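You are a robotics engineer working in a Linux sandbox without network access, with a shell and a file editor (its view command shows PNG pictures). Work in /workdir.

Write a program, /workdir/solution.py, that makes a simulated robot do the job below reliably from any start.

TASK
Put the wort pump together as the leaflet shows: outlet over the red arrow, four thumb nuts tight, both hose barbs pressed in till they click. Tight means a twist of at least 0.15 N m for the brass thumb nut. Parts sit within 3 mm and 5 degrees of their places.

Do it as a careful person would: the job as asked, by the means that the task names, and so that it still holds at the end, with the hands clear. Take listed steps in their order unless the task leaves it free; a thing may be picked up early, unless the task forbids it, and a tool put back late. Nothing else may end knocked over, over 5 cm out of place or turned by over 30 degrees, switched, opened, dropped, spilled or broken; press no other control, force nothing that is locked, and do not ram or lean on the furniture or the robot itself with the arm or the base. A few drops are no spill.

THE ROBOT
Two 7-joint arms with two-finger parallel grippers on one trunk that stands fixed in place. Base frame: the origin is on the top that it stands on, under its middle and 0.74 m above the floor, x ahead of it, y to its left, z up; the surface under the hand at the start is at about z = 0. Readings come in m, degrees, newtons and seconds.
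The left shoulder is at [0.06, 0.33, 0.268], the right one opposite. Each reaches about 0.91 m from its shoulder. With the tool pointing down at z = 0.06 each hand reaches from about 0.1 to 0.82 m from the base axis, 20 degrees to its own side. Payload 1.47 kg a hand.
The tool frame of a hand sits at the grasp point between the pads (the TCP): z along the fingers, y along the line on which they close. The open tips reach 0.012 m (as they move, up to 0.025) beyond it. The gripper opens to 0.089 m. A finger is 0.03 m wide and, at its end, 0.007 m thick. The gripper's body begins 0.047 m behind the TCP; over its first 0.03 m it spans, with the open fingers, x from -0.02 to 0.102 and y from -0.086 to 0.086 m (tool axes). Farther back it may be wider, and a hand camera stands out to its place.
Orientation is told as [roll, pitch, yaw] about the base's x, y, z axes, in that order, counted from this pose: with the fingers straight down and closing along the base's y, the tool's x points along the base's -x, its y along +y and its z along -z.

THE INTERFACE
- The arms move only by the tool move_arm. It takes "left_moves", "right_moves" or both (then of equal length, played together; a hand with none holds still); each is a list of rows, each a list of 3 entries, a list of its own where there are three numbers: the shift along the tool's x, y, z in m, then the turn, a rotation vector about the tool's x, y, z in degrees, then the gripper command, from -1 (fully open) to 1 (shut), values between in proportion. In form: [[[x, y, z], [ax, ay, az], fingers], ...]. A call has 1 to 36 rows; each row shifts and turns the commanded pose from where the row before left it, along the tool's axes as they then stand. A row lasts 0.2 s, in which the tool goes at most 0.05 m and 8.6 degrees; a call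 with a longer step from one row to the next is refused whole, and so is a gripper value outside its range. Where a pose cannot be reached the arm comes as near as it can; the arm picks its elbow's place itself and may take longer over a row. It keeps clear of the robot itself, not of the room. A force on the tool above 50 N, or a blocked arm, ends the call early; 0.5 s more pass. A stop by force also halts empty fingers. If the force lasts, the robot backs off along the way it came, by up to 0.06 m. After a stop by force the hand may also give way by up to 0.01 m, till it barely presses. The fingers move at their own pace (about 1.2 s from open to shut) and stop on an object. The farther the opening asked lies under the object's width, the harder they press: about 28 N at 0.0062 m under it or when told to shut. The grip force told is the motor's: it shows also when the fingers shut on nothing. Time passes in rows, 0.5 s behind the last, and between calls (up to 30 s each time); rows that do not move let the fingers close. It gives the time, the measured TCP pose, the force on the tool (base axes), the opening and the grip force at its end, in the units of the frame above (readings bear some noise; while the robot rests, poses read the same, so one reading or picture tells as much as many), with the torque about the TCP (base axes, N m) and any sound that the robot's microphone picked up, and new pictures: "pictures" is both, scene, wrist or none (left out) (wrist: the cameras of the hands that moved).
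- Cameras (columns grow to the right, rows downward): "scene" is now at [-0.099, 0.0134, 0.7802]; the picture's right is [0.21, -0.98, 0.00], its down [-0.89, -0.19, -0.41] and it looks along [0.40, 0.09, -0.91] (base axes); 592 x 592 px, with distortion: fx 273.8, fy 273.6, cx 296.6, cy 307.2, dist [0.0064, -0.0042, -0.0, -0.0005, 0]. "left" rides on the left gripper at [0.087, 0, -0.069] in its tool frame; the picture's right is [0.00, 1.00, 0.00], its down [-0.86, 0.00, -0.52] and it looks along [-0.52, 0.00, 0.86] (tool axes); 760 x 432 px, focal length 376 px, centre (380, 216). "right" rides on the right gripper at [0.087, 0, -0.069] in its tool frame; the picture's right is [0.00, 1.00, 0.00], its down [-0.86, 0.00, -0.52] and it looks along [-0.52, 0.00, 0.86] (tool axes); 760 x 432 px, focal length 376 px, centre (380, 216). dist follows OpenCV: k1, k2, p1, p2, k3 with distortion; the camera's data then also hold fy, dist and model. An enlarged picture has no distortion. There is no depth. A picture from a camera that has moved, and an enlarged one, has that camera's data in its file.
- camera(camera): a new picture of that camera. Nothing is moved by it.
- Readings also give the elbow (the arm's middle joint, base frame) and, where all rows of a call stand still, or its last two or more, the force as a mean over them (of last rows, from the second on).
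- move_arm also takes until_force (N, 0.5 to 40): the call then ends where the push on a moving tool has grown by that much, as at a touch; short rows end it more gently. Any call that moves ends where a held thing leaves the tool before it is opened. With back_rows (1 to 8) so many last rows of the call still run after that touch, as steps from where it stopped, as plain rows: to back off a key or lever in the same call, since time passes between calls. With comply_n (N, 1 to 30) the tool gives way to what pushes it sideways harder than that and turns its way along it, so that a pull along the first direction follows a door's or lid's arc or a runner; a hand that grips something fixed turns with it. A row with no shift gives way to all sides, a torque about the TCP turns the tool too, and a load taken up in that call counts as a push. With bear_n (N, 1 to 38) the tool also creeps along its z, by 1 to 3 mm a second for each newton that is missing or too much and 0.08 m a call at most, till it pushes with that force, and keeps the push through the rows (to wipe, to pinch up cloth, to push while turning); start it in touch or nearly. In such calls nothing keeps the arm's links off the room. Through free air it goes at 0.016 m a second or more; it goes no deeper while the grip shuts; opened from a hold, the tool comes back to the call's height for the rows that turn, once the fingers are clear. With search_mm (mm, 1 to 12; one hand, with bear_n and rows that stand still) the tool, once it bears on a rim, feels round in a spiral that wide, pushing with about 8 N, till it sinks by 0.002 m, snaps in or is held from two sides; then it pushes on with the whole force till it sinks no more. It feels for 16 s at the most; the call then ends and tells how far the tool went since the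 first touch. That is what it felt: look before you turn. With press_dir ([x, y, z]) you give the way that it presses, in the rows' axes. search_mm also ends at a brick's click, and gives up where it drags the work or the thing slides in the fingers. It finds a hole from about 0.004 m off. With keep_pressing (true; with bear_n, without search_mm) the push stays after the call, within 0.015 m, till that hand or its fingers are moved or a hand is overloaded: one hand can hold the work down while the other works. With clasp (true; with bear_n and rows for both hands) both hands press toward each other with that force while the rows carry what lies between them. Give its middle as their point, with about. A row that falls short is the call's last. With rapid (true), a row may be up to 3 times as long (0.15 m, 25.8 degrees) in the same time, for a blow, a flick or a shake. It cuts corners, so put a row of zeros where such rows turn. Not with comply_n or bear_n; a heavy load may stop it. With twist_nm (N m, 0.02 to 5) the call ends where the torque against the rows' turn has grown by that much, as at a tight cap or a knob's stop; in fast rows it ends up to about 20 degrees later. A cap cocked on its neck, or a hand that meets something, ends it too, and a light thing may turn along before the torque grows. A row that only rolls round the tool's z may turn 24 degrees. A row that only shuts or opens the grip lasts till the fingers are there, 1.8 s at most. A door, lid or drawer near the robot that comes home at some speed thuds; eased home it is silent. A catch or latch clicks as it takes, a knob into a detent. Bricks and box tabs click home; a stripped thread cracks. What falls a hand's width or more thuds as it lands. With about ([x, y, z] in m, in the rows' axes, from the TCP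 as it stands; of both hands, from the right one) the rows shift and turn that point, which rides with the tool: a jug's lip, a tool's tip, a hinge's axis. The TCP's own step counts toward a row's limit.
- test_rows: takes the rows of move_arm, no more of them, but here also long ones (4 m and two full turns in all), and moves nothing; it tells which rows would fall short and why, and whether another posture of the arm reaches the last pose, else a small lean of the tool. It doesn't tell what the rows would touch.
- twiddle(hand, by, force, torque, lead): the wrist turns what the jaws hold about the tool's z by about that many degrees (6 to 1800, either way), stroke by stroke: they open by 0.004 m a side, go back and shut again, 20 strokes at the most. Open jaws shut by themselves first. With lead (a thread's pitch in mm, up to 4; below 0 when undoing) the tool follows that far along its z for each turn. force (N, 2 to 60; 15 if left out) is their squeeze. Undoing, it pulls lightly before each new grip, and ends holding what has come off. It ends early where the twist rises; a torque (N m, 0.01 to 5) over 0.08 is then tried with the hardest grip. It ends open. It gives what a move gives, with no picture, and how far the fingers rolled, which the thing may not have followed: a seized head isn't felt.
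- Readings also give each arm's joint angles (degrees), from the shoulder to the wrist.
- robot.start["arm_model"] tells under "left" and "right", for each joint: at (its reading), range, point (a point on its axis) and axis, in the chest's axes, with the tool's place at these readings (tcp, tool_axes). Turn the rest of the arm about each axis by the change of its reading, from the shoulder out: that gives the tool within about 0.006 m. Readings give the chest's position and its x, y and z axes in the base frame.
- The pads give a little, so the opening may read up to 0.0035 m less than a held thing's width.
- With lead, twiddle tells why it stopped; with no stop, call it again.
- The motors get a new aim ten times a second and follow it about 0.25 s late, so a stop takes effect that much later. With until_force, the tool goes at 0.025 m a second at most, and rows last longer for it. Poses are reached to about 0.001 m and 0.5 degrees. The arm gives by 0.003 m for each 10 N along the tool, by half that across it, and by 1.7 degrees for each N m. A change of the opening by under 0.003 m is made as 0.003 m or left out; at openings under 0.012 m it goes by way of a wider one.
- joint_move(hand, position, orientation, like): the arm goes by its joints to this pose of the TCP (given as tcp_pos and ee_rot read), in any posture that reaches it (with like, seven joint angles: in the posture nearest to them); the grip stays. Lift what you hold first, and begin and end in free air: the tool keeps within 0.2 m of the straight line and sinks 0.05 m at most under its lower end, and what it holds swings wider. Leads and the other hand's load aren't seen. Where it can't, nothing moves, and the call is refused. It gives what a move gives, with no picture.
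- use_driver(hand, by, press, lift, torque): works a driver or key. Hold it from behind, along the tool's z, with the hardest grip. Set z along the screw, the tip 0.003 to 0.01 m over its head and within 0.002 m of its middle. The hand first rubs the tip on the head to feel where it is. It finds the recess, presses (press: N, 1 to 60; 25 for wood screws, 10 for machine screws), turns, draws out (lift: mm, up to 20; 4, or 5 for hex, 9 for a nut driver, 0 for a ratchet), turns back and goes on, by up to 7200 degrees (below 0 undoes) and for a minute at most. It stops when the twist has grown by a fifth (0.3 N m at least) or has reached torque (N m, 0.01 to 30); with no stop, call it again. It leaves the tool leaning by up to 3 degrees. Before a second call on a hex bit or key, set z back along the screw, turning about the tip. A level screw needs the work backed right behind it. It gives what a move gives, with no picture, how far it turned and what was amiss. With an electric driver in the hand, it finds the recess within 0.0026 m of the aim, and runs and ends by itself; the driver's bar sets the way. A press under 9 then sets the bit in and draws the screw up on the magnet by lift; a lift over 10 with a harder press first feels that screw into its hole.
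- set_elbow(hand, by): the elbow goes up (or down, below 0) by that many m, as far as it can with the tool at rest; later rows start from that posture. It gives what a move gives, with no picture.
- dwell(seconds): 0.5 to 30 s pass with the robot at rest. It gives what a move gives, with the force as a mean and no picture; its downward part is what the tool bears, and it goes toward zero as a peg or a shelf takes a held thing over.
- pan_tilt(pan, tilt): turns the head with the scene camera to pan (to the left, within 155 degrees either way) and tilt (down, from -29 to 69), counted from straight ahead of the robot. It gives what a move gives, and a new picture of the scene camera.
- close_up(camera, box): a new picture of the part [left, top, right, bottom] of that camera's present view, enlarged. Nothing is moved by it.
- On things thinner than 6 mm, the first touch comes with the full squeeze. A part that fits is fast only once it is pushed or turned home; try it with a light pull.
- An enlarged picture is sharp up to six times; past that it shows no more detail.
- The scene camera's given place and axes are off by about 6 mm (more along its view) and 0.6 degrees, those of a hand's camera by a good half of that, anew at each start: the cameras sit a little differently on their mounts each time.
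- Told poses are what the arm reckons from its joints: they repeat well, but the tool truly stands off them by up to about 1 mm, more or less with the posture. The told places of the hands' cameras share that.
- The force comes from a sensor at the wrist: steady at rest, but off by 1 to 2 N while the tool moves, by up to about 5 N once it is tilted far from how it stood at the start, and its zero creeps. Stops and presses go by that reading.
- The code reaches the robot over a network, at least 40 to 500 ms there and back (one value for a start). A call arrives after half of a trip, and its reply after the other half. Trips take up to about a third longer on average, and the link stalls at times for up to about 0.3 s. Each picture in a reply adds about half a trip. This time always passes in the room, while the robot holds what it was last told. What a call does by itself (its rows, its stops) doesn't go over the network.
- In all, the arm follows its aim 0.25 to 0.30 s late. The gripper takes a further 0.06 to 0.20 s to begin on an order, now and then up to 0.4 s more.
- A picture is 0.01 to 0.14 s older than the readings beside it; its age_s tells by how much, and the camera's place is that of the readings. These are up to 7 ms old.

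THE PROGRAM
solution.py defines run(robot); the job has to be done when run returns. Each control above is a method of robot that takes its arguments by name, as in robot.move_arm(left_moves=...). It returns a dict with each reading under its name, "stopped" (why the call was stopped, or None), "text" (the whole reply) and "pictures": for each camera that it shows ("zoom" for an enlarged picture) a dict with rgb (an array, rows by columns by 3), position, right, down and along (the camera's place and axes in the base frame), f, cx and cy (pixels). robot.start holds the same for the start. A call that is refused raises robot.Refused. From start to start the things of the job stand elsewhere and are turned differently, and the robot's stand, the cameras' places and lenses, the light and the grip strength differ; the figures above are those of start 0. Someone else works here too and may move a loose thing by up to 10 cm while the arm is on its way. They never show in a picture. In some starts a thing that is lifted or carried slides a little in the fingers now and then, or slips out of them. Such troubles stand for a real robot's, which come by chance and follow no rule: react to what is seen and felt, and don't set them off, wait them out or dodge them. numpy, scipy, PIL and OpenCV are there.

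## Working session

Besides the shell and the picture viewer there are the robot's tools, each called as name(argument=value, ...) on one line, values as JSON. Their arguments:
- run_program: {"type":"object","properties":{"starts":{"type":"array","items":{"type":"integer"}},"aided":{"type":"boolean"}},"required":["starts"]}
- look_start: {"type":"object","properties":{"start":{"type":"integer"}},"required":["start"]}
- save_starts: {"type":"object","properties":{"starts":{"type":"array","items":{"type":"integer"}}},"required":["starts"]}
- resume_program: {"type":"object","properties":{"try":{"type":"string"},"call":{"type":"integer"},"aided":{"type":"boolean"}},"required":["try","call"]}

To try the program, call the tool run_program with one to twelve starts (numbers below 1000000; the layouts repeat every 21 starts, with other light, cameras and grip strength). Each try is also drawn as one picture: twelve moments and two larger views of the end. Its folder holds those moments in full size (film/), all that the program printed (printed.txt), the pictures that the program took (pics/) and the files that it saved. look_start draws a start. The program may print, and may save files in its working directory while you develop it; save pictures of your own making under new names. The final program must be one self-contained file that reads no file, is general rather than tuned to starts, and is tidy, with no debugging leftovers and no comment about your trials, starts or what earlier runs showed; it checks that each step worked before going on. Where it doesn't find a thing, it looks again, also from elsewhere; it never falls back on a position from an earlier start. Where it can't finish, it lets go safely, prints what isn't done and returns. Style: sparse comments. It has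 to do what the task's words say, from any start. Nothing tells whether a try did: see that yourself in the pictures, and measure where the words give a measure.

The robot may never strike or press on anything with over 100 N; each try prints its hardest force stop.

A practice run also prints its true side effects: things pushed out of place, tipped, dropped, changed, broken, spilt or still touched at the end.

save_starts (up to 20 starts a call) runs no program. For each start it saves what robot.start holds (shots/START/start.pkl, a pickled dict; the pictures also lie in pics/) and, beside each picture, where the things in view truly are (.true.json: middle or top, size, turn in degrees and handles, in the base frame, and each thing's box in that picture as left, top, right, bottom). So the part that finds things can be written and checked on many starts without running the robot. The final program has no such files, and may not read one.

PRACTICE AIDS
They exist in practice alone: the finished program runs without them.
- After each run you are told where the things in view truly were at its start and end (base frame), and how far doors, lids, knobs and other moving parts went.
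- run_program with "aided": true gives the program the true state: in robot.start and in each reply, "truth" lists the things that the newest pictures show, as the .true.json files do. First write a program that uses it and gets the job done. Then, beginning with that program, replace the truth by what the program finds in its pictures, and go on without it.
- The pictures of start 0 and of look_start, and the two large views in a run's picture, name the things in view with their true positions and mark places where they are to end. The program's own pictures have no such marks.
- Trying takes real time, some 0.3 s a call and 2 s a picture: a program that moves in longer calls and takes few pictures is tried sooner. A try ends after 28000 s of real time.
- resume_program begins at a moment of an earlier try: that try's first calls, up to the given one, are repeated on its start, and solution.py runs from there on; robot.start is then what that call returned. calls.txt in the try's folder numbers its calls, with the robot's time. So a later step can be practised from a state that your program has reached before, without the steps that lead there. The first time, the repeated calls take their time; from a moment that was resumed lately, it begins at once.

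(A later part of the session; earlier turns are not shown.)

View /workdir/pics/m0.png

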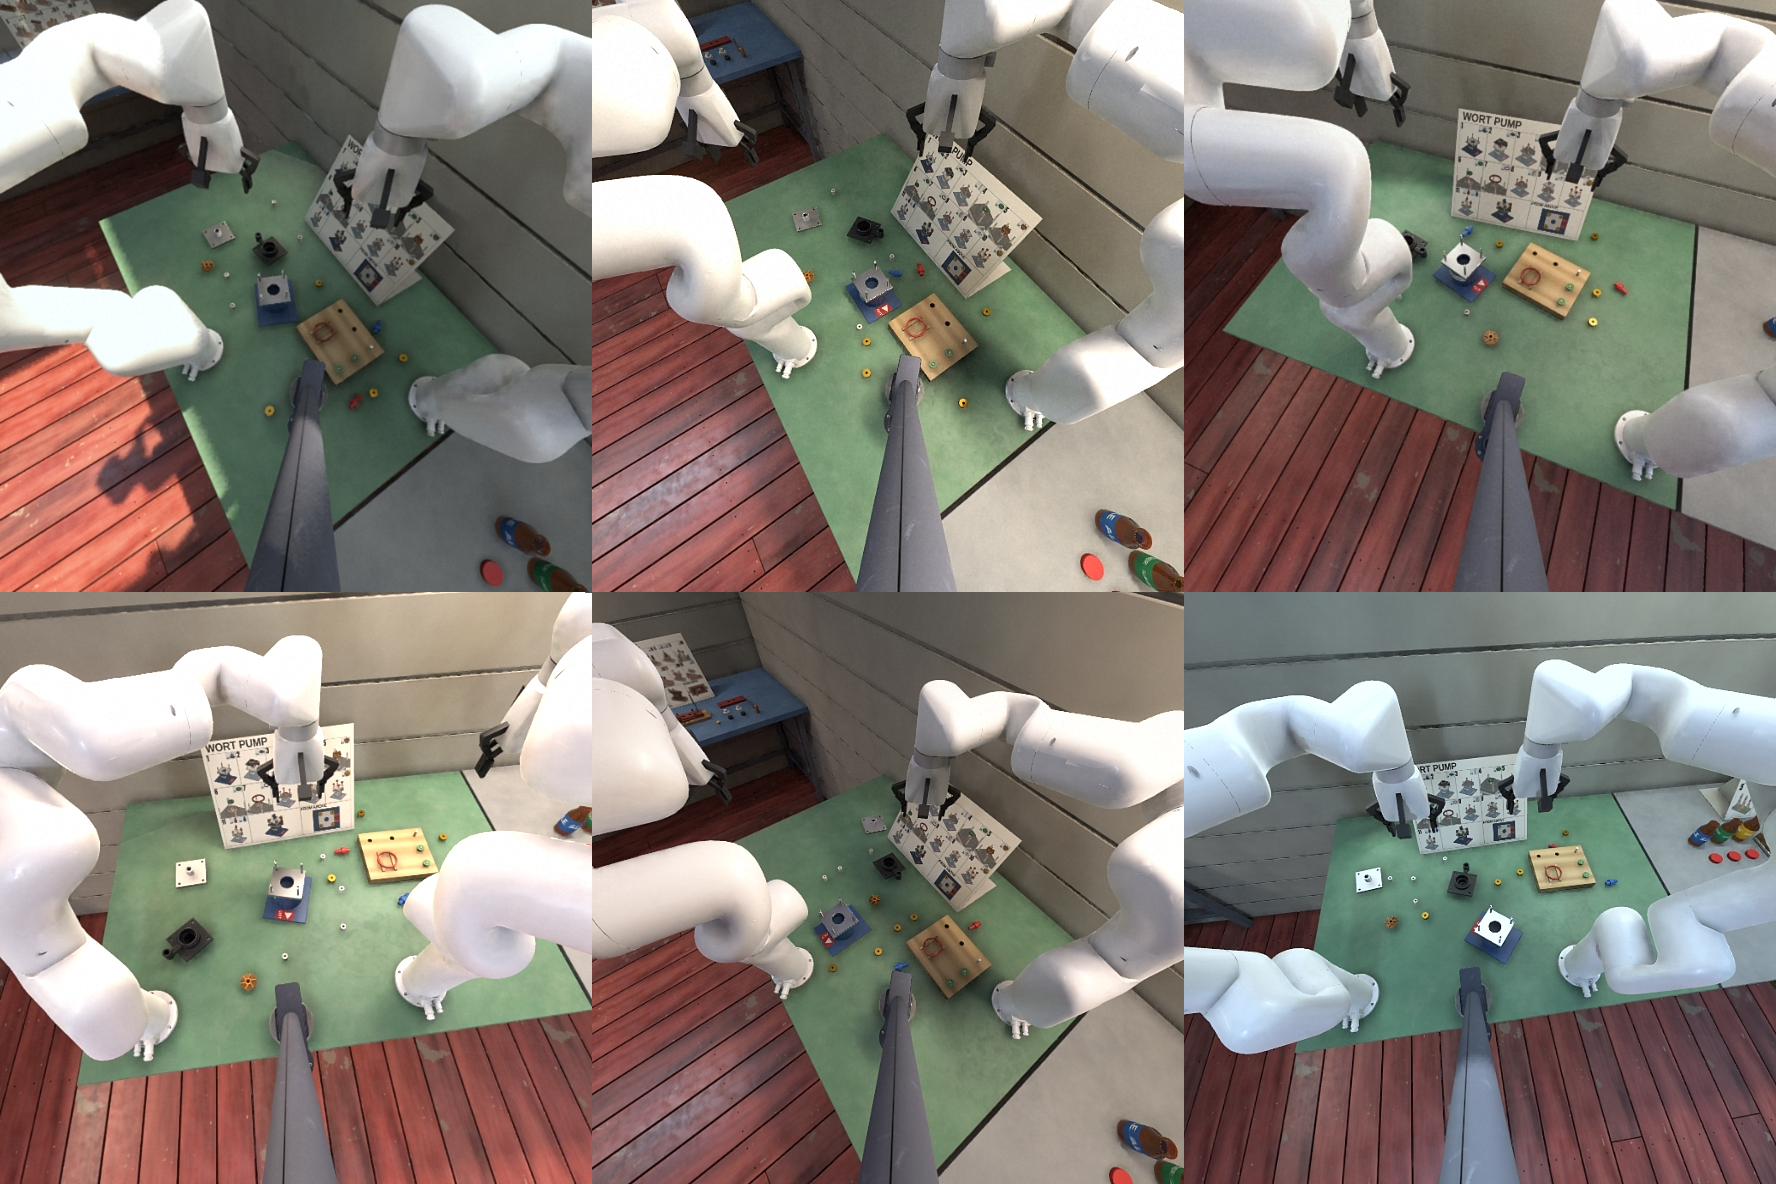

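View /workdir/pics/m1.png

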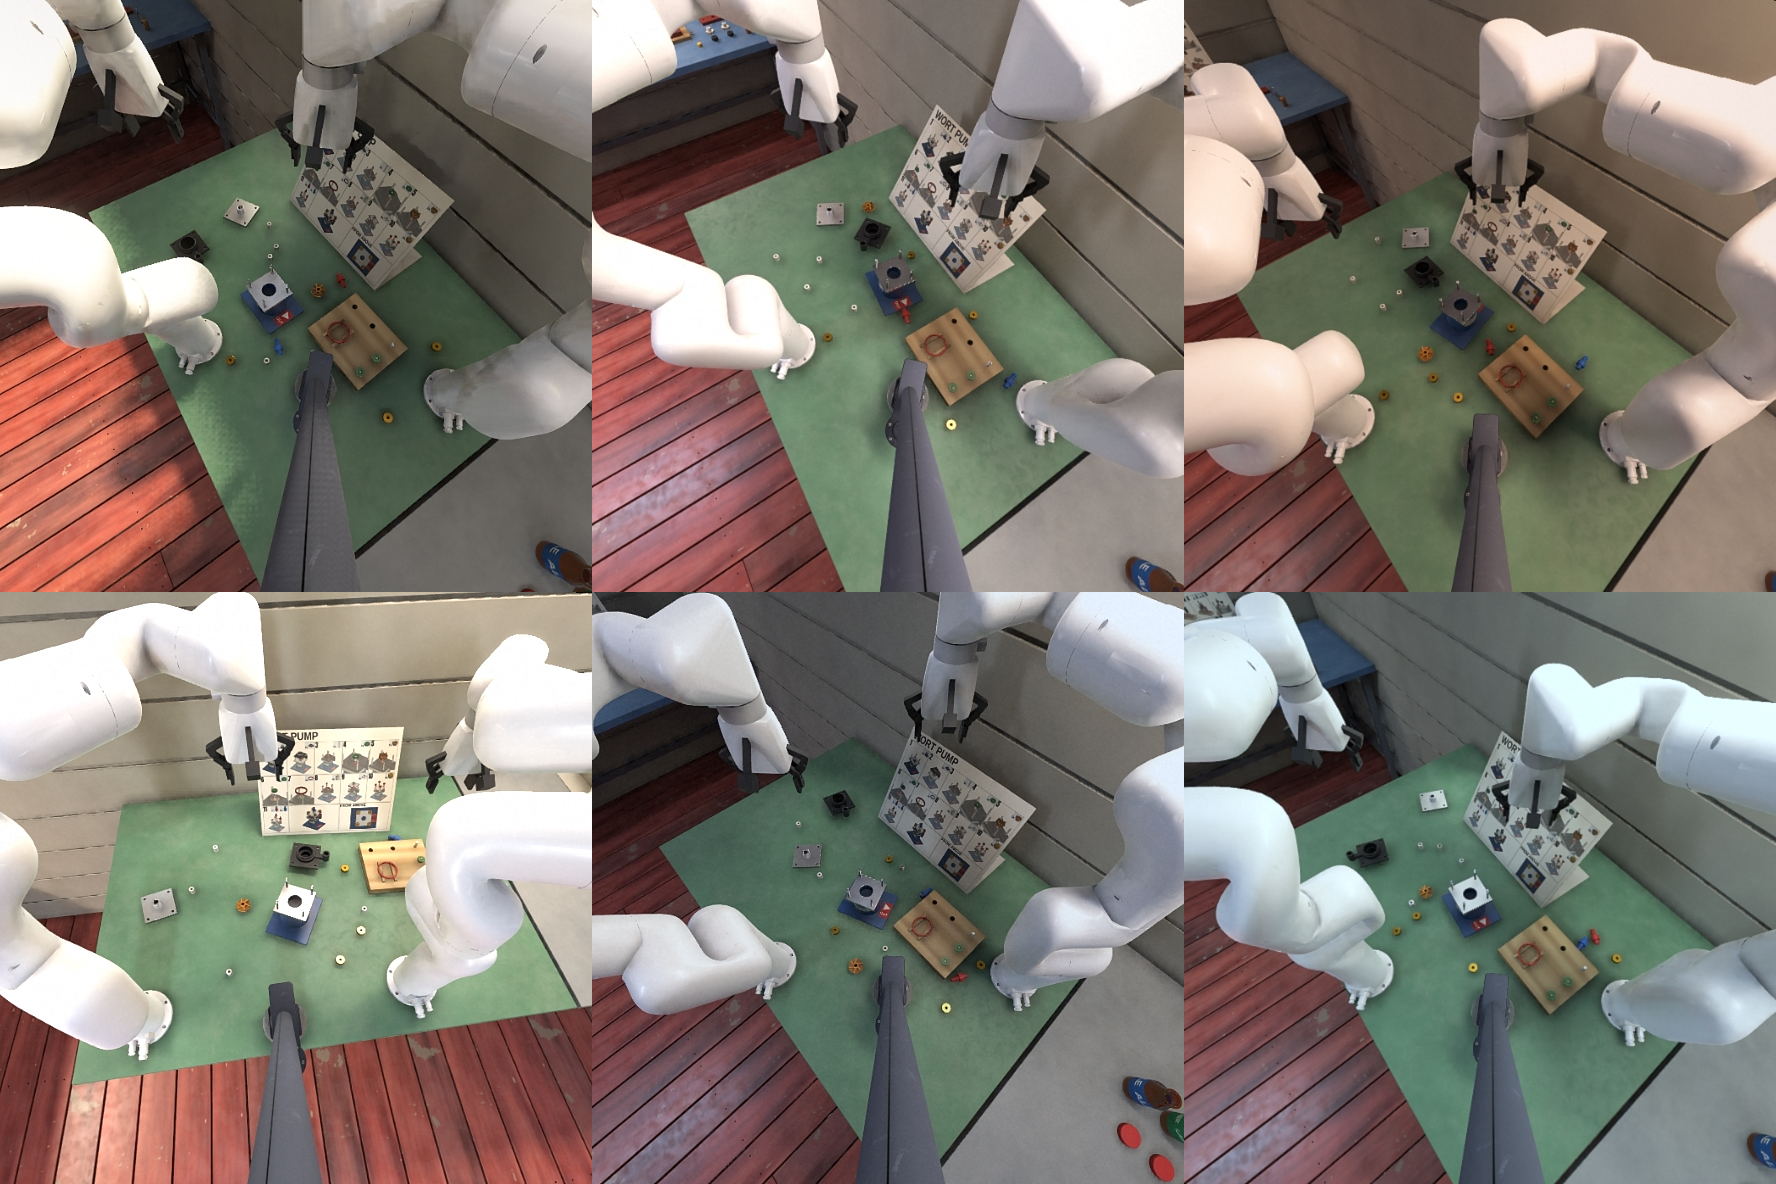

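View /workdir/pics/m2.png

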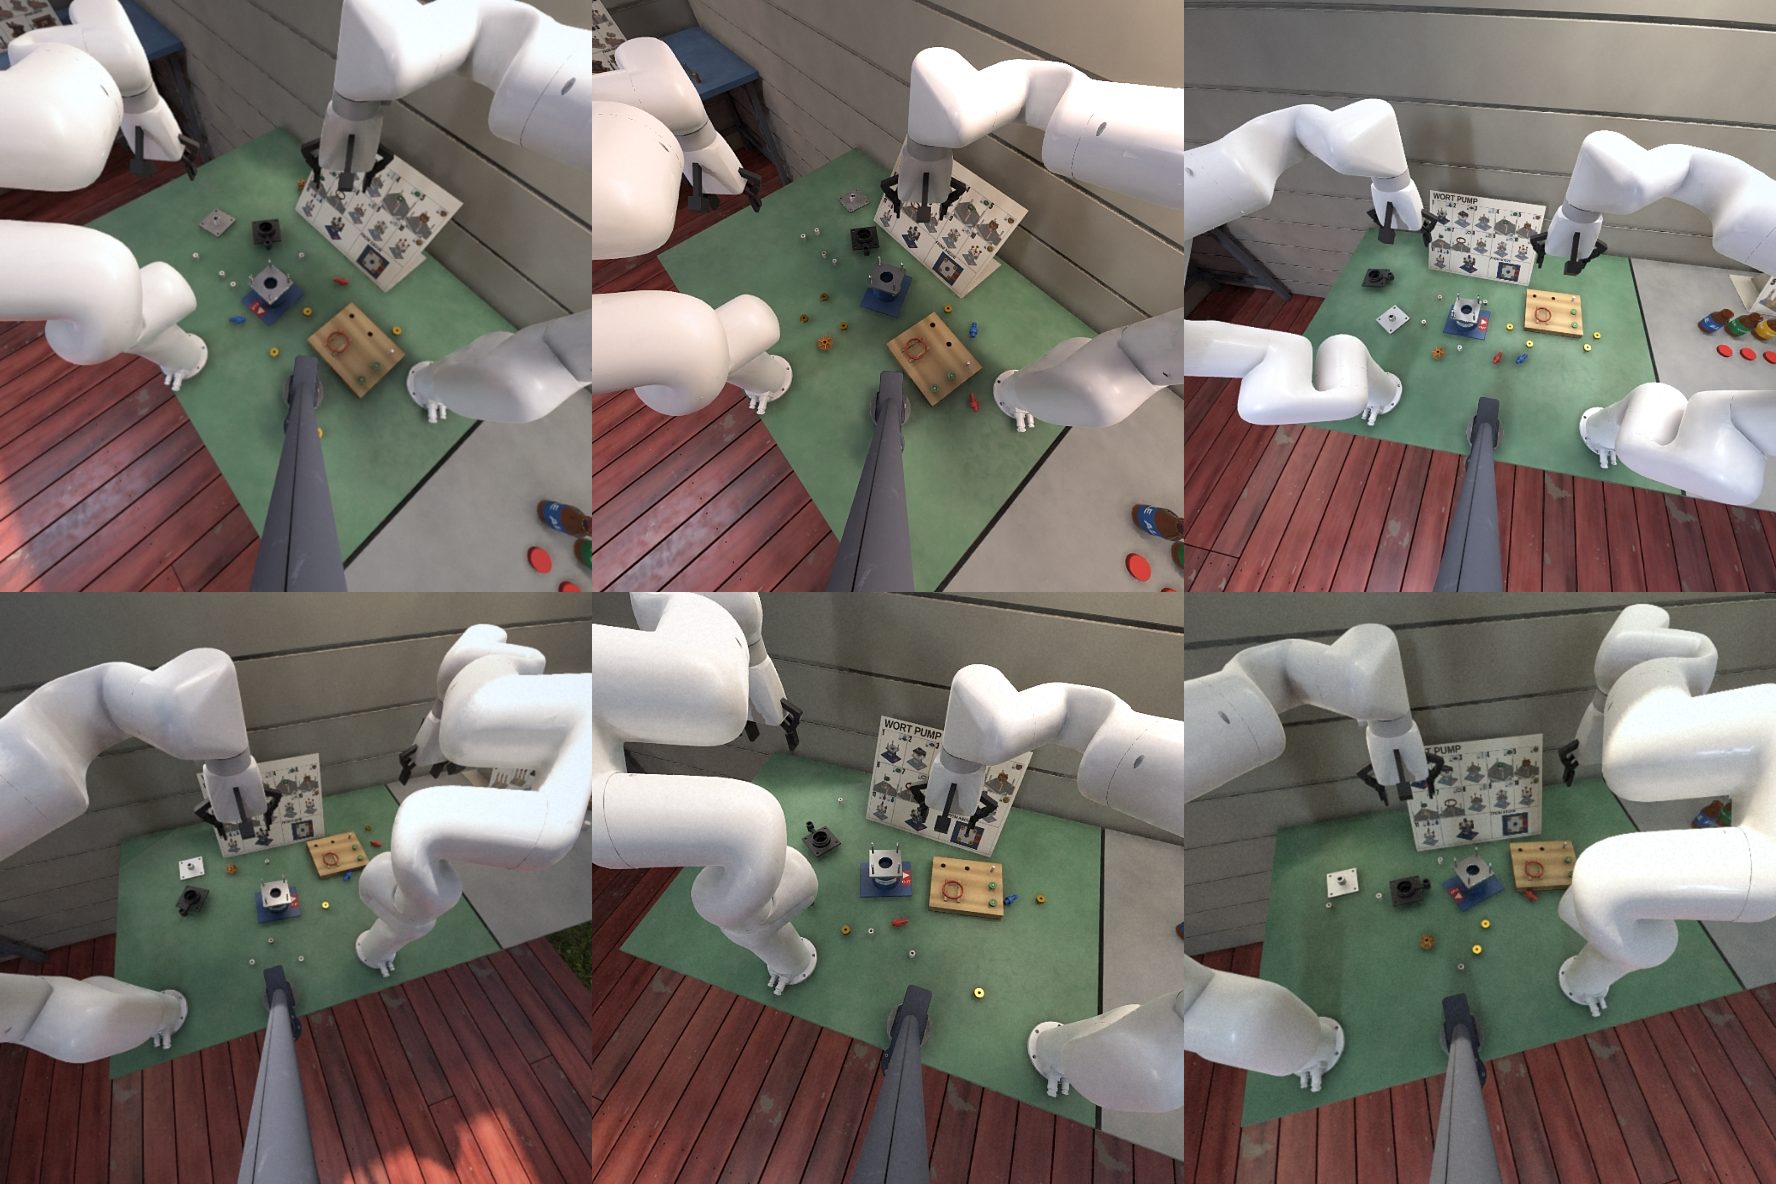

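```bash
cd /workdir; python3 - <<'E'
import json,pickle,numpy as np
for n in range(20):
    s=pickle.load(open(f'shots/{n}/start.pkl','rb'))
    T={}
    for c in('scene','left','right'):
        for t in json.load(open(f'shots/{n}/pics/000_{c}.true.json'))['things']:
            T[(t['name'],tuple(t['centre']))]=t
    print(n,s['left_tcp_pos'],s['right_tcp_pos'],s['head pan, tilt'],np.round(s['pictures']['scene']['position'],3),s['pictures']['scene']['f'],s['pictures']['left']['f'],s['pictures']['right']['f'],s['left_joint angles'],s['right_joint angles'])
    print('   ',' '.join(f"{k[0].split()[-1] if 'barb' not in k[0] else k[0].split()[0]}({k[1][0]:.2f},{k[1][1]:.2f},{int(T[k]['yaw'])})" for k in sorted(T)))
E
```

```text
0 [0.372, 0.2758, 0.3401] [0.3162, -0.0518, 0.3722] [12.4, 65.5] [-0.099  0.013  0.78 ] 273.8 376.2 376.2 [32.8, -33.2, -16.5, 127.2, -9.1, 84.9, -160.4] [42.2, -18.8, 4.2, 112.1, 1.4, 86.6, -133.9]
    blue(0.24,-0.16,-10) nut(-0.06,0.09,-137) nut(0.04,-0.17,159) nut(0.16,-0.24,-118) nut(0.35,0.03,60) seal(0.18,-0.01,-135) impeller(0.33,0.41,-127) cover(0.47,0.42,-136) housing(0.44,0.23,52) motor(0.26,0.16,21) sleeve(0.21,0.28,180) sleeve(0.31,0.34,160) sleeve(0.51,0.13,-30) sleeve(0.65,0.26,-67) washer(0.08,-0.07,-135) washer(0.12,-0.11,-135)
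1 [0.4052, 0.496, 0.3261] [0.4627, 0.011, 0.3689] [11.6, 65.9] [-0.099  0.012  0.78 ] 275.7 376.2 376.2 [-47.4, -19.8, 18.1, 119.6, 6.2, 79.3, 148.5] [33.9, 11.1, 7.5, 80.2, -1.4, 88.8, -138.8]
    blue(0.35,0.09,80) nut(0.00,-0.16,-6) nut(0.03,0.11,-31) nut(0.11,0.13,6) nut(0.27,-0.20,145) seal(0.17,-0.00,-134) impeller(0.29,0.36,160) cover(0.52,0.45,-148) housing(0.49,0.21,-101) motor(0.26,0.14,-137) sleeve(0.15,0.16,114) sleeve(0.36,0.49,-169) sleeve(0.41,0.12,-86) sleeve(0.66,0.39,-171) washer(0.08,-0.06,-134) washer(0.12,-0.10,-134)
2 [0.4638, 0.4643, 0.3547] [0.4627, 0.0169, 0.3198] [19.9, 64.0] [-0.099  0.022  0.782] 301.8 376.2 376.2 [-68.2, -14.8, 43.0, 107.0, 10.1, 83.9, 152.7] [32.1, 10.6, 9.8, 89.0, -1.8, 80.5, -137.9]
    blue(0.49,0.28,162) nut(0.31,-0.16,-137) nut(0.41,-0.16,-57) nut(0.47,0.16,42) nut(0.61,-0.11,102) shaft(0.44,-0.09,-103) seal(0.38,0.04,-103) impeller(0.17,0.09,-36) cover(0.35,0.66,151) housing(0.36,0.41,-104) motor(0.33,0.23,-108) red(0.45,-0.22,-122) sleeve(0.22,0.17,11) sleeve(0.38,0.54,-33) washer(0.33,-0.06,-103) washer(0.38,-0.07,-103)
3 [0.457, -0.0765, 0.2804] [0.3666, -0.4706, 0.3765] [-7.5, 61.8] [-0.093 -0.009  0.784] 309.6 376.2 376.2 [42.5, 18.1, 3.9, 85.2, -1.3, 76.7, -133.4] [-61.0, -30.4, 25.8, 117.3, 12.7, 90.4, 141.8]
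    blue(0.29,-0.35,-52) nut(0.38,-0.17,-93) nut(0.49,-0.54,-83) nut(0.62,-0.31,39) shaft(0.49,-0.44,-91) seal(0.41,-0.33,-91) impeller(0.11,0.09,27) cover(0.46,0.25,93) housing(0.23,0.25,129) motor(0.34,-0.03,164) sleeve(0.16,-0.00,90) sleeve(0.23,-0.17,90) sleeve(0.34,-0.19,-168) sleeve(0.46,-0.15,-95) washer(0.38,-0.44,-91) washer(0.44,-0.44,-91)
4 [0.3431, 0.5129, 0.3809] [0.4629, 0.0033, 0.2967] [9.0, 60.2] [-0.092  0.011  0.786] 255.3 376.2 376.2 [-56.3, -27.8, 16.9, 116.7, 7.8, 90.1, 138.8] [28.6, 8.8, 12.0, 95.2, -1.9, 76.2, -139.0]
    blue(0.11,0.00,-63) nut(0.08,0.21,-109) nut(0.15,0.08,69) nut(0.23,0.03,-110) nut(0.28,-0.02,5) seal(0.18,-0.08,-137) impeller(0.33,0.12,-163) cover(0.69,0.20,-156) housing(0.46,0.09,-138) motor(0.21,0.21,136) sleeve(0.34,0.45,144) sleeve(0.39,0.32,-126) sleeve(0.44,0.28,121) sleeve(0.54,0.18,20) washer(0.08,-0.14,-137) washer(0.12,-0.18,-137)
5 [0.38, 0.0948, 0.3158] [0.4161, -0.2031, 0.3152] [-7.8, 61.5] [-0.093 -0.009  0.785] 254.1 376.2 376.2 [48.8, -16.3, -10.8, 118.9, -3.1, 77.1, -140.9] [80.3, -32.1, -46.9, 121.2, -23.1, 82.6, -138.6]
    nut(0.28,0.13,-67) nut(0.38,-0.13,54) nut(0.41,-0.22,141) nut(0.58,-0.44,-77) shaft(0.47,-0.44,-90) seal(0.38,-0.33,-90) impeller(0.28,0.23,146) cover(0.46,0.32,98) housing(0.40,-0.01,-19) motor(0.19,-0.09,51) sleeve(0.34,0.16,-178) sleeve(0.44,0.16,-47) sleeve(0.45,0.24,-57) sleeve(0.51,0.04,-136) washer(0.35,-0.44,-90) washer(0.41,-0.44,-90)
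6 [0.387, 0.4169, 0.3627] [0.3845, 0.0739, 0.3504] [12.4, 67.2] [-0.101  0.013  0.778] 293.3 376.2 376.2 [-31.3, -27.4, 12.2, 120.2, 5.6, 86.8, 159.2] [46.9, 8.6, 4.8, 86.4, -0.6, 85.3, -128.3]
    blue(0.09,0.12,28) nut(-0.03,-0.18,42) nut(0.03,0.23,41) nut(0.17,-0.29,-103) seal(0.15,-0.03,-130) impeller(0.27,0.04,139) cover(0.50,0.34,75) housing(0.32,0.44,-130) motor(0.21,0.16,-132) red(0.32,-0.02,-148) sleeve(0.04,0.14,87) sleeve(0.35,0.20,-60) sleeve(0.39,0.19,145) sleeve(0.47,0.24,-18) washer(0.06,-0.10,-130) washer(0.10,-0.14,-130)
7 [0.44, 0.3012, 0.3474] [0.3174, -0.0464, 0.3671] [13.4, 66.8] [-0.101  0.014  0.779] 298.2 376.2 376.2 [60.0, -28.0, -42.7, 115.6, -18.7, 86.0, -157.9] [43.0, -18.0, 3.9, 112.4, 1.2, 85.6, -133.3]
    nut(-0.04,-0.12,88) nut(0.10,0.24,114) nut(0.26,-0.13,-52) nut(0.41,0.08,127) shaft(0.12,-0.18,-135) seal(0.14,-0.04,-135) impeller(0.56,0.25,-148) cover(0.51,0.37,-73) housing(0.44,0.21,169) motor(0.30,0.10,-142) sleeve(0.20,0.20,145) sleeve(0.23,0.35,8) sleeve(0.31,0.47,35) sleeve(0.33,0.34,89) washer(0.05,-0.10,-135) washer(0.09,-0.14,-135)
8 [0.3765, 0.3786, 0.3163] [0.4628, 0.0002, 0.3444] [3.6, 58.0] [-0.088  0.004  0.789] 312.6 376.2 376.2 [-43.9, -35.6, 26.0, 130.5, 14.8, 82.5, 155.6] [28.6, 8.9, 12.1, 87.2, -1.9, 84.2, -139.3]
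    nut(0.12,0.25,-146) nut(0.13,0.07,-60) nut(0.18,0.14,35) nut(0.33,-0.06,-73) shaft(0.16,-0.19,-135) seal(0.18,-0.06,-135) impeller(0.24,0.17,-37) cover(0.66,0.27,8) housing(0.49,0.20,-136) motor(0.35,0.08,-33) sleeve(0.38,0.32,98) sleeve(0.43,0.28,-32) sleeve(0.47,0.43,101) sleeve(0.64,0.39,42) washer(0.09,-0.12,-135) washer(0.13,-0.15,-135)
9 [0.463, 0.0013, 0.3413] [0.4473, -0.4594, 0.2766] [-7.3, 61.9] [-0.093 -0.008  0.784] 307.2 376.2 376.2 [31.0, 8.5, 9.0, 88.2, -1.3, 83.4, -139.9] [-76.5, -22.2, 50.3, 122.2, 17.7, 73.2, 146.5]
    blue(0.51,-0.42,57) nut(0.13,-0.16,-179) nut(0.21,-0.23,42) nut(0.41,-0.23,-52) shaft(0.45,-0.46,-92) seal(0.37,-0.35,-92) impeller(0.33,0.08,-124) cover(0.36,0.32,14) housing(0.46,-0.13,-106) motor(0.28,-0.06,-27) red(0.41,-0.54,93) sleeve(0.14,0.13,109) sleeve(0.27,-0.26,-114) sleeve(0.40,0.23,135) sleeve(0.54,0.16,-71) washer(0.40,-0.46,-92)
10 [0.3787, 0.2663, 0.342] [0.5267, -0.0853, 0.3629] [3.3, 64.4] [-0.096  0.004  0.781] 277.6 376.2 376.2 [46.2, -33.9, -25.1, 125.5, -13.7, 86.0, -154.0] [3.1, 11.9, 28.8, 81.6, -5.8, 87.9, -148.5]
    blue(0.30,-0.09,-46) nut(-0.03,-0.14,111) nut(0.08,-0.24,-92) nut(0.16,0.17,129) nut(0.41,0.03,129) seal(0.18,-0.08,-135) impeller(0.06,0.10,-78) cover(0.42,0.30,-175) housing(0.63,0.21,-149) motor(0.26,0.08,-112) sleeve(0.12,0.02,50) sleeve(0.34,0.24,-42) sleeve(0.39,-0.02,46) sleeve(0.55,0.35,-48) washer(0.08,-0.14,-135) washer(0.12,-0.18,-135)
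11 [0.4634, 0.4214, 0.3237] [0.3902, -0.0337, 0.2815] [6.9, 62.1] [-0.094  0.008  0.784] 298.8 376.2 376.2 [-47.4, -15.1, 30.2, 114.6, 7.7, 78.6, 160.5] [37.8, -6.6, 3.9, 115.4, 0.5, 71.3, -138.5]
    nut(0.10,0.06,-98) nut(0.18,-0.31,109) nut(0.18,0.29,88) nut(0.23,0.24,68) shaft(0.13,-0.22,-136) seal(0.15,-0.08,-136) impeller(0.31,0.23,134) cover(0.69,0.29,-69) housing(0.42,0.44,118) motor(0.28,0.09,-144) sleeve(0.27,0.27,-170) sleeve(0.44,0.14,141) sleeve(0.48,0.29,0) sleeve(0.48,0.22,-87) washer(0.06,-0.14,-136) washer(0.09,-0.18,-136)
12 [0.4206, 0.3553, 0.2923] [0.3909, -0.0315, 0.3304] [6.3, 66.1] [-0.099  0.007  0.78 ] 284.9 376.2 376.2 [-46.8, -28.8, 34.7, 128.2, 16.4, 76.7, 160.6] [37.6, -6.6, 4.2, 107.4, 0.5, 79.1, -138.4]
    blue(0.18,0.21,96) nut(-0.09,-0.05,58) nut(0.10,0.09,-145) nut(0.20,-0.24,39) nut(0.23,0.01,-125) seal(0.14,-0.08,-133) impeller(0.71,0.08,-173) cover(0.52,0.34,-118) housing(0.47,0.17,-165) motor(0.27,0.12,143) sleeve(0.29,0.24,75) sleeve(0.32,0.28,-31) sleeve(0.37,0.38,-154) sleeve(0.41,0.05,145) washer(0.05,-0.14,-133) washer(0.09,-0.18,-133)
13 [0.3826, 0.3727, 0.3051] [0.3893, -0.0426, 0.2994] [3.4, 63.0] [-0.094  0.004  0.783] 286.9 376.2 376.2 [-42.8, -34.7, 26.8, 131.7, 15.1, 80.3, 157.1] [36.4, -8.1, 4.4, 114.0, 0.7, 74.2, -139.4]
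    blue(0.23,-0.23,-11) nut(0.22,0.15,8) nut(0.24,0.27,-73) nut(0.29,-0.15,-104) nut(0.31,0.22,72) seal(0.16,-0.06,-141) impeller(0.16,0.19,4) cover(0.73,0.18,-140) housing(0.52,0.12,-168) motor(0.35,0.03,-16) sleeve(0.44,0.21,132) sleeve(0.47,0.25,28) sleeve(0.54,0.33,60) sleeve(0.57,0.29,-26) washer(0.05,-0.11,-141) washer(0.09,-0.15,-141)
14 [0.3808, 0.263, 0.3474] [0.371, -0.1281, 0.331] [9.1, 56.6] [-0.087  0.012  0.791] 247.9 376.2 376.2 [62.8, -38.5, -35.0, 123.5, -20.9, 89.6, -145.8] [61.8, -23.2, -23.2, 120.7, -9.0, 80.9, -138.2]
    blue(0.24,-0.09,-44) nut(0.29,-0.11,-36) nut(0.31,-0.30,87) nut(0.35,-0.04,-120) nut(0.36,-0.34,75) shaft(0.49,-0.26,-90) seal(0.40,-0.15,-90) impeller(0.21,0.19,-38) cover(0.32,0.39,-33) housing(0.48,0.49,-83) motor(0.35,0.12,-93) sleeve(0.32,0.27,154) sleeve(0.43,0.24,-59) sleeve(0.44,0.06,100) washer(0.38,-0.26,-90) washer(0.43,-0.26,-90)
15 [0.319, -0.0264, 0.3787] [0.406, -0.5237, 0.344] [-16.5, 61.4] [-0.095 -0.019  0.785] 245.7 376.2 376.2 [33.9, -7.0, 18.4, 99.4, 2.2, 87.3, -127.9] [-67.1, -19.2, 31.5, 114.1, 10.0, 82.6, 141.6]
    blue(0.34,-0.35,122) nut(0.25,-0.23,163) nut(0.32,-0.42,135) nut(0.54,-0.52,131) shaft(0.50,-0.42,-91) seal(0.42,-0.30,-91) impeller(0.50,0.06,14) cover(0.55,0.21,-90) housing(0.39,0.22,150) motor(0.31,-0.07,-96) red(0.46,-0.52,45) sleeve(0.13,0.06,-37) sleeve(0.18,-0.01,60) sleeve(0.49,-0.07,-73) washer(0.39,-0.41,-91) washer(0.45,-0.42,-91)
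16 [0.4206, 0.4535, 0.3623] [0.3887, 0.0469, 0.2814] [18.0, 61.3] [-0.095  0.021  0.785] 313.3 376.2 376.2 [-62.6, -23.5, 34.2, 113.2, 13.0, 86.6, 148.5] [44.5, 4.3, 4.6, 103.0, -0.4, 72.7, -130.8]
    blue(0.41,-0.17,-41) nut(0.13,-0.14,167) nut(0.18,0.23,105) nut(0.44,-0.26,-25) shaft(0.48,-0.10,-80) seal(0.38,-0.01,-80) cover(0.50,0.66,140) housing(0.43,0.42,56) motor(0.37,0.18,-70) board(0.41,-0.05,-80) red(0.25,0.10,-59) sleeve(0.17,0.04,21) sleeve(0.20,0.16,85) sleeve(0.62,0.43,154) washer(0.37,-0.12,-80) washer(0.43,-0.12,-80)
17 [0.4625, 0.0097, 0.3293] [0.4211, -0.391, 0.3384] [-14.0, 59.9] [-0.092 -0.017  0.787] 308.4 376.2 376.2 [24.5, 7.3, 15.2, 91.8, -1.9, 81.2, -140.1] [-61.1, -30.2, 39.1, 119.5, 18.6, 85.1, 152.3]
    nut(0.20,-0.08,89) nut(0.27,-0.12,-154) shaft(0.47,-0.43,-100) seal(0.40,-0.31,-100) impeller(0.25,0.04,132) cover(0.51,0.27,3) housing(0.42,0.06,-89) motor(0.41,-0.12,110) board(0.42,-0.35,-100) red(0.33,-0.28,-144) sleeve(0.16,-0.03,128) sleeve(0.43,0.16,-124) sleeve(0.43,0.30,-133) sleeve(0.52,-0.04,86) washer(0.36,-0.41,-100) washer(0.41,-0.42,-100)
18 [0.4248, 0.4944, 0.3296] [0.3914, 0.0132, 0.3717] [0.9, 64.5] [-0.096  0.001  0.781] 320.3 376.2 376.2 [-49.2, -16.6, 21.3, 116.1, 6.1, 79.5, 150.2] [39.1, 0.5, 6.9, 92.8, -0.1, 86.7, -133.9]
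    nut(-0.06,-0.14,10) nut(0.20,-0.32,87) nut(0.35,-0.11,-151) nut(0.37,0.27,35) shaft(0.15,-0.23,-138) seal(0.17,-0.09,-138) impeller(0.34,0.36,79) cover(0.69,0.19,17) housing(0.52,0.15,32) motor(0.22,0.13,-66) sleeve(0.31,0.03,37) sleeve(0.42,0.35,162) sleeve(0.43,-0.01,-144) sleeve(0.44,0.02,20) washer(0.07,-0.14,-138) washer(0.11,-0.18,-138)
19 [0.3774, 0.4914, 0.3169] [0.388, 0.0571, 0.3003] [8.3, 64.0] [-0.096  0.009  0.782] 267.0 376.2 376.2 [-59.6, -27.2, 25.9, 125.3, 11.7, 79.7, 141.7] [45.5, 5.4, 4.4, 98.6, -0.4, 75.9, -129.9]
    blue(0.34,-0.11,22) nut(-0.01,-0.17,-159) nut(0.11,0.01,27) nut(0.18,0.26,93) nut(0.39,0.01,84) seal(0.17,-0.08,-140) impeller(0.53,0.21,-146) cover(0.65,0.32,36) housing(0.43,0.11,-50) motor(0.25,0.14,34) sleeve(0.31,0.30,-34) sleeve(0.42,0.25,19) sleeve(0.51,0.14,-146) sleeve(0.51,0.35,91) washer(0.07,-0.13,-140) washer(0.10,-0.17,-140)
```

```bash
cd /workdir; cat > solution.py <<'E'
import numpy as np, pickle
def run(robot):
    for y in (190,240):
      for x in (240,300):
        r=robot.close_up(camera='scene',box=[x,y-10,x+70,y+60])
        print(r['text'])
    r=robot.close_up(camera='scene',box=[240,180,370,310])
    r=robot.close_up(camera='scene',box=[240,270,330,360])
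    r=robot.close_up(camera='scene',box=[330,270,420,360])
    r=robot.close_up(camera='scene',box=[160,250,260,350])
    print(robot.start['truth'])
E
```

```text
(no output)
```

run_program(starts=[14], aided=true)

```text
start 14: the program ran to its end; ended at 3 s after 8 calls; force stops 0; side effects: none; picture: runs/003_start14/film.png
truly, at the start (base frame, m): pump motor middle [0.35, 0.116, 0.065], turned -93.0 degrees; pump housing middle [0.481, 0.495, 0.025], turned -83.0 degrees; ceramic shaft middle [0.49, -0.257, 0.028], turned -90.0 degrees; thrust washer middle [0.435, -0.258, 0.039], turned -90.0 degrees; impeller middle [0.212, 0.188, 0.012], turned -38.0 degrees; thrust washer middle [0.38, -0.258, 0.039], turned -90.0 degrees; housing seal middle [0.404, -0.148, 0.039], turned -90.0 degrees; pump cover middle [0.316, 0.386, 0.014], turned -33.0 degrees; stud sleeve middle [0.434, 0.239, 0.009], turned -59.0 degrees; stud sleeve middle [0.318, 0.268, 0.009], turned 154.0 degrees; stud sleeve middle [0.44, 0.064, 0.009], turned 100.0 degrees; brass thumb nut middle [0.365, -0.342, 0.008], turned 75.0 degrees; brass thumb nut middle [0.294, -0.111, 0.008], turned -36.0 degrees; brass thumb nut middle [0.349, -0.038, 0.008], turned -120.0 degrees; brass thumb nut middle [0.312, -0.305, 0.008], turned 87.0 degrees; blue hose barb middle [0.238, -0.088, 0.011], turned -44.0 degrees
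truly, at the end (base frame, m): pump motor middle [0.35, 0.116, 0.065], turned -93.0 degrees; pump housing middle [0.481, 0.495, 0.025], turned -83.0 degrees; ceramic shaft middle [0.49, -0.257, 0.028], turned -90.0 degrees; thrust washer middle [0.435, -0.258, 0.039], turned -90.0 degrees; impeller middle [0.212, 0.188, 0.012], turned -38.0 degrees; thrust washer middle [0.38, -0.258, 0.039], turned -90.0 degrees; housing seal middle [0.404, -0.148, 0.039], turned -90.0 degrees; pump cover middle [0.316, 0.386, 0.014], turned -33.0 degrees; stud sleeve middle [0.434, 0.239, 0.009], turned -59.0 degrees; stud sleeve middle [0.318, 0.268, 0.009], turned 154.0 degrees; stud sleeve middle [0.44, 0.064, 0.009], turned 100.0 degrees; brass thumb nut middle [0.365, -0.342, 0.008], turned 75.0 degrees; brass thumb nut middle [0.294, -0.111, 0.008], turned -36.0 degrees; brass thumb nut middle [0.349, -0.038, 0.008], turned -120.0 degrees; brass thumb nut middle [0.312, -0.305, 0.008], turned 87.0 degrees; blue hose barb middle [0.238, -0.088, 0.011], turned -44.0 degrees
8.46 times; it has an f, cx and cy of its own
8.46 times; it has an f, cx and cy of its own
8.45 times; it has an f, cx and cy of its own
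8.45 times; it has an f, cx and cy of its own
[{'name': 'pump motor', 'centre': [0.35, 0.116, 0.065], 'size': [0.15, 0.12, 0.13], 'yaw': -93.0, 'tilt': 0, 'foot_top_z': [0.0, 0.13]}, {'name': 'pump housing', 'centre': [0.481, 0.495, 0.025], 'size': [0.117, 0.088, 0.05], 'yaw': -83.0, 'tilt': 0, 'foot_top_z': [0.0, 0.05]}, {'name': 'ceramic shaft', 'centre': [0.49, -0.257, 0.028], 'size': [0.008, 0.008, 0.048], 'yaw': -90.0, 'tilt': 0, 'foot_top_z': [0.004, 0.052]}, {'name': 'thrust washer', 'centre': [0.435, -0.258, 0.039], 'size': [0.022, 0.022, 0.005], 'yaw': -90.0, 'tilt': 0, 'foot_top_z': [0.036, 0.041]}, {'name': 'impeller', 'centre': [0.212, 0.188, 0.012], 'size': [0.04, 0.04, 0.023], 'yaw': -38.0, 'tilt': 0, 'foot_top_z': [0.0, 0.023]}, {'name': 'thrust washer', 'centre': [0.38, -0.258, 0.039], 'size': [0.022, 0.022, 0.005], 'yaw': -90.0, 'tilt': 0, 'foot_top_z': [0.036, 0.041]}, {'name': 'housing seal', 'centre': [0.404, -0.148, 0.039], 'size': [0.058, 0.058, 0.006], 'yaw': -90.0, 'tilt': 0, 'foot_top_z': [0.036, 0.042]}, {'name': 'pump cover', 'centre': [0.316, 0.386, 0.014], 'size': [0.088, 0.088, 0.028], 'yaw': -33.0, 'tilt': 0, 'foot_top_z': [0.0, 0.028]}, {'name': 'stud sleeve', 'centre': [0.434, 0.239, 0.009], 'size': [0.014, 0.014, 0.018], 'yaw': -59.0, 'tilt': 0, 'foot_top_z': [0.0, 0.018]}, {'name': 'stud sleeve', 'centre': [0.318, 0.268, 0.009], 'size': [0.014, 0.014, 0.018], 'yaw': 154.0, 'tilt': 0, 'foot_top_z': [0.0, 0.018]}, {'name': 'stud sleeve', 'centre': [0.44, 0.064, 0.009], 'size': [0.014, 0.014, 0.018], 'yaw': 100.0, 'tilt': 0, 'foot_top_z': [0.0, 0.018]}, {'name': 'brass thumb nut', 'centre': [0.365, -0.342, 0.008], 'size': [0.023, 0.023, 0.016], 'yaw': 75.0, 'tilt': 0, 'foot_top_z': [0.0, 0.016]}, {'name': 'brass thumb nut', 'centre': [0.294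, -0.111, 0.008], 'size': [0.023, 0.023, 0.016], 'yaw': -36.0, 'tilt': 0, 'foot_top_z': [0.0, 0.016]}, {'name': 'brass thumb nut', 'centre': [0.349, -0.038, 0.008], 'size': [0.023, 0.023, 0.016], 'yaw': -120.0, 'tilt': 0, 'foot_top_z': [0.0, 0.016]}, {'name': 'brass thumb nut', 'centre': [0.312, -0.305, 0.008], 'size': [0.023, 0.023, 0.016], 'yaw': 87.0, 'tilt': 0, 'foot_top_z': [0.0, 0.016]}, {'name': 'blue hose barb', 'centre': [0.238, -0.088, 0.011], 'size': [0.022, 0.022, 0.045], 'yaw': -44.0, 'tilt': 90, 'foot_top_z': [0.0, 0.022]}]
```

```bash
cd /workdir; ls runs/003_start14/pics; python3 - <<'E'
from PIL import Image
import glob
f=sorted(glob.glob('runs/003_start14/pics/*zoom.png'))
for j in range(2):
    W=Image.new('RGB',(592*2,592*2))
    for i in range(4):
        W.paste(Image.open(f[j*4+i]),(592*(i%2),592*(i//2)))
    W.save(f'pics/z{j}.png')
E
```

```text
000_left.json
000_left.png
000_right.json
000_right.png
000_scene.json
000_scene.png
001_zoom.json
001_zoom.png
002_zoom.json
002_zoom.png
003_zoom.json
003_zoom.png
004_zoom.json
004_zoom.png
005_zoom.json
005_zoom.png
006_zoom.json
006_zoom.png
007_zoom.json
007_zoom.png
008_zoom.json
008_zoom.png
```

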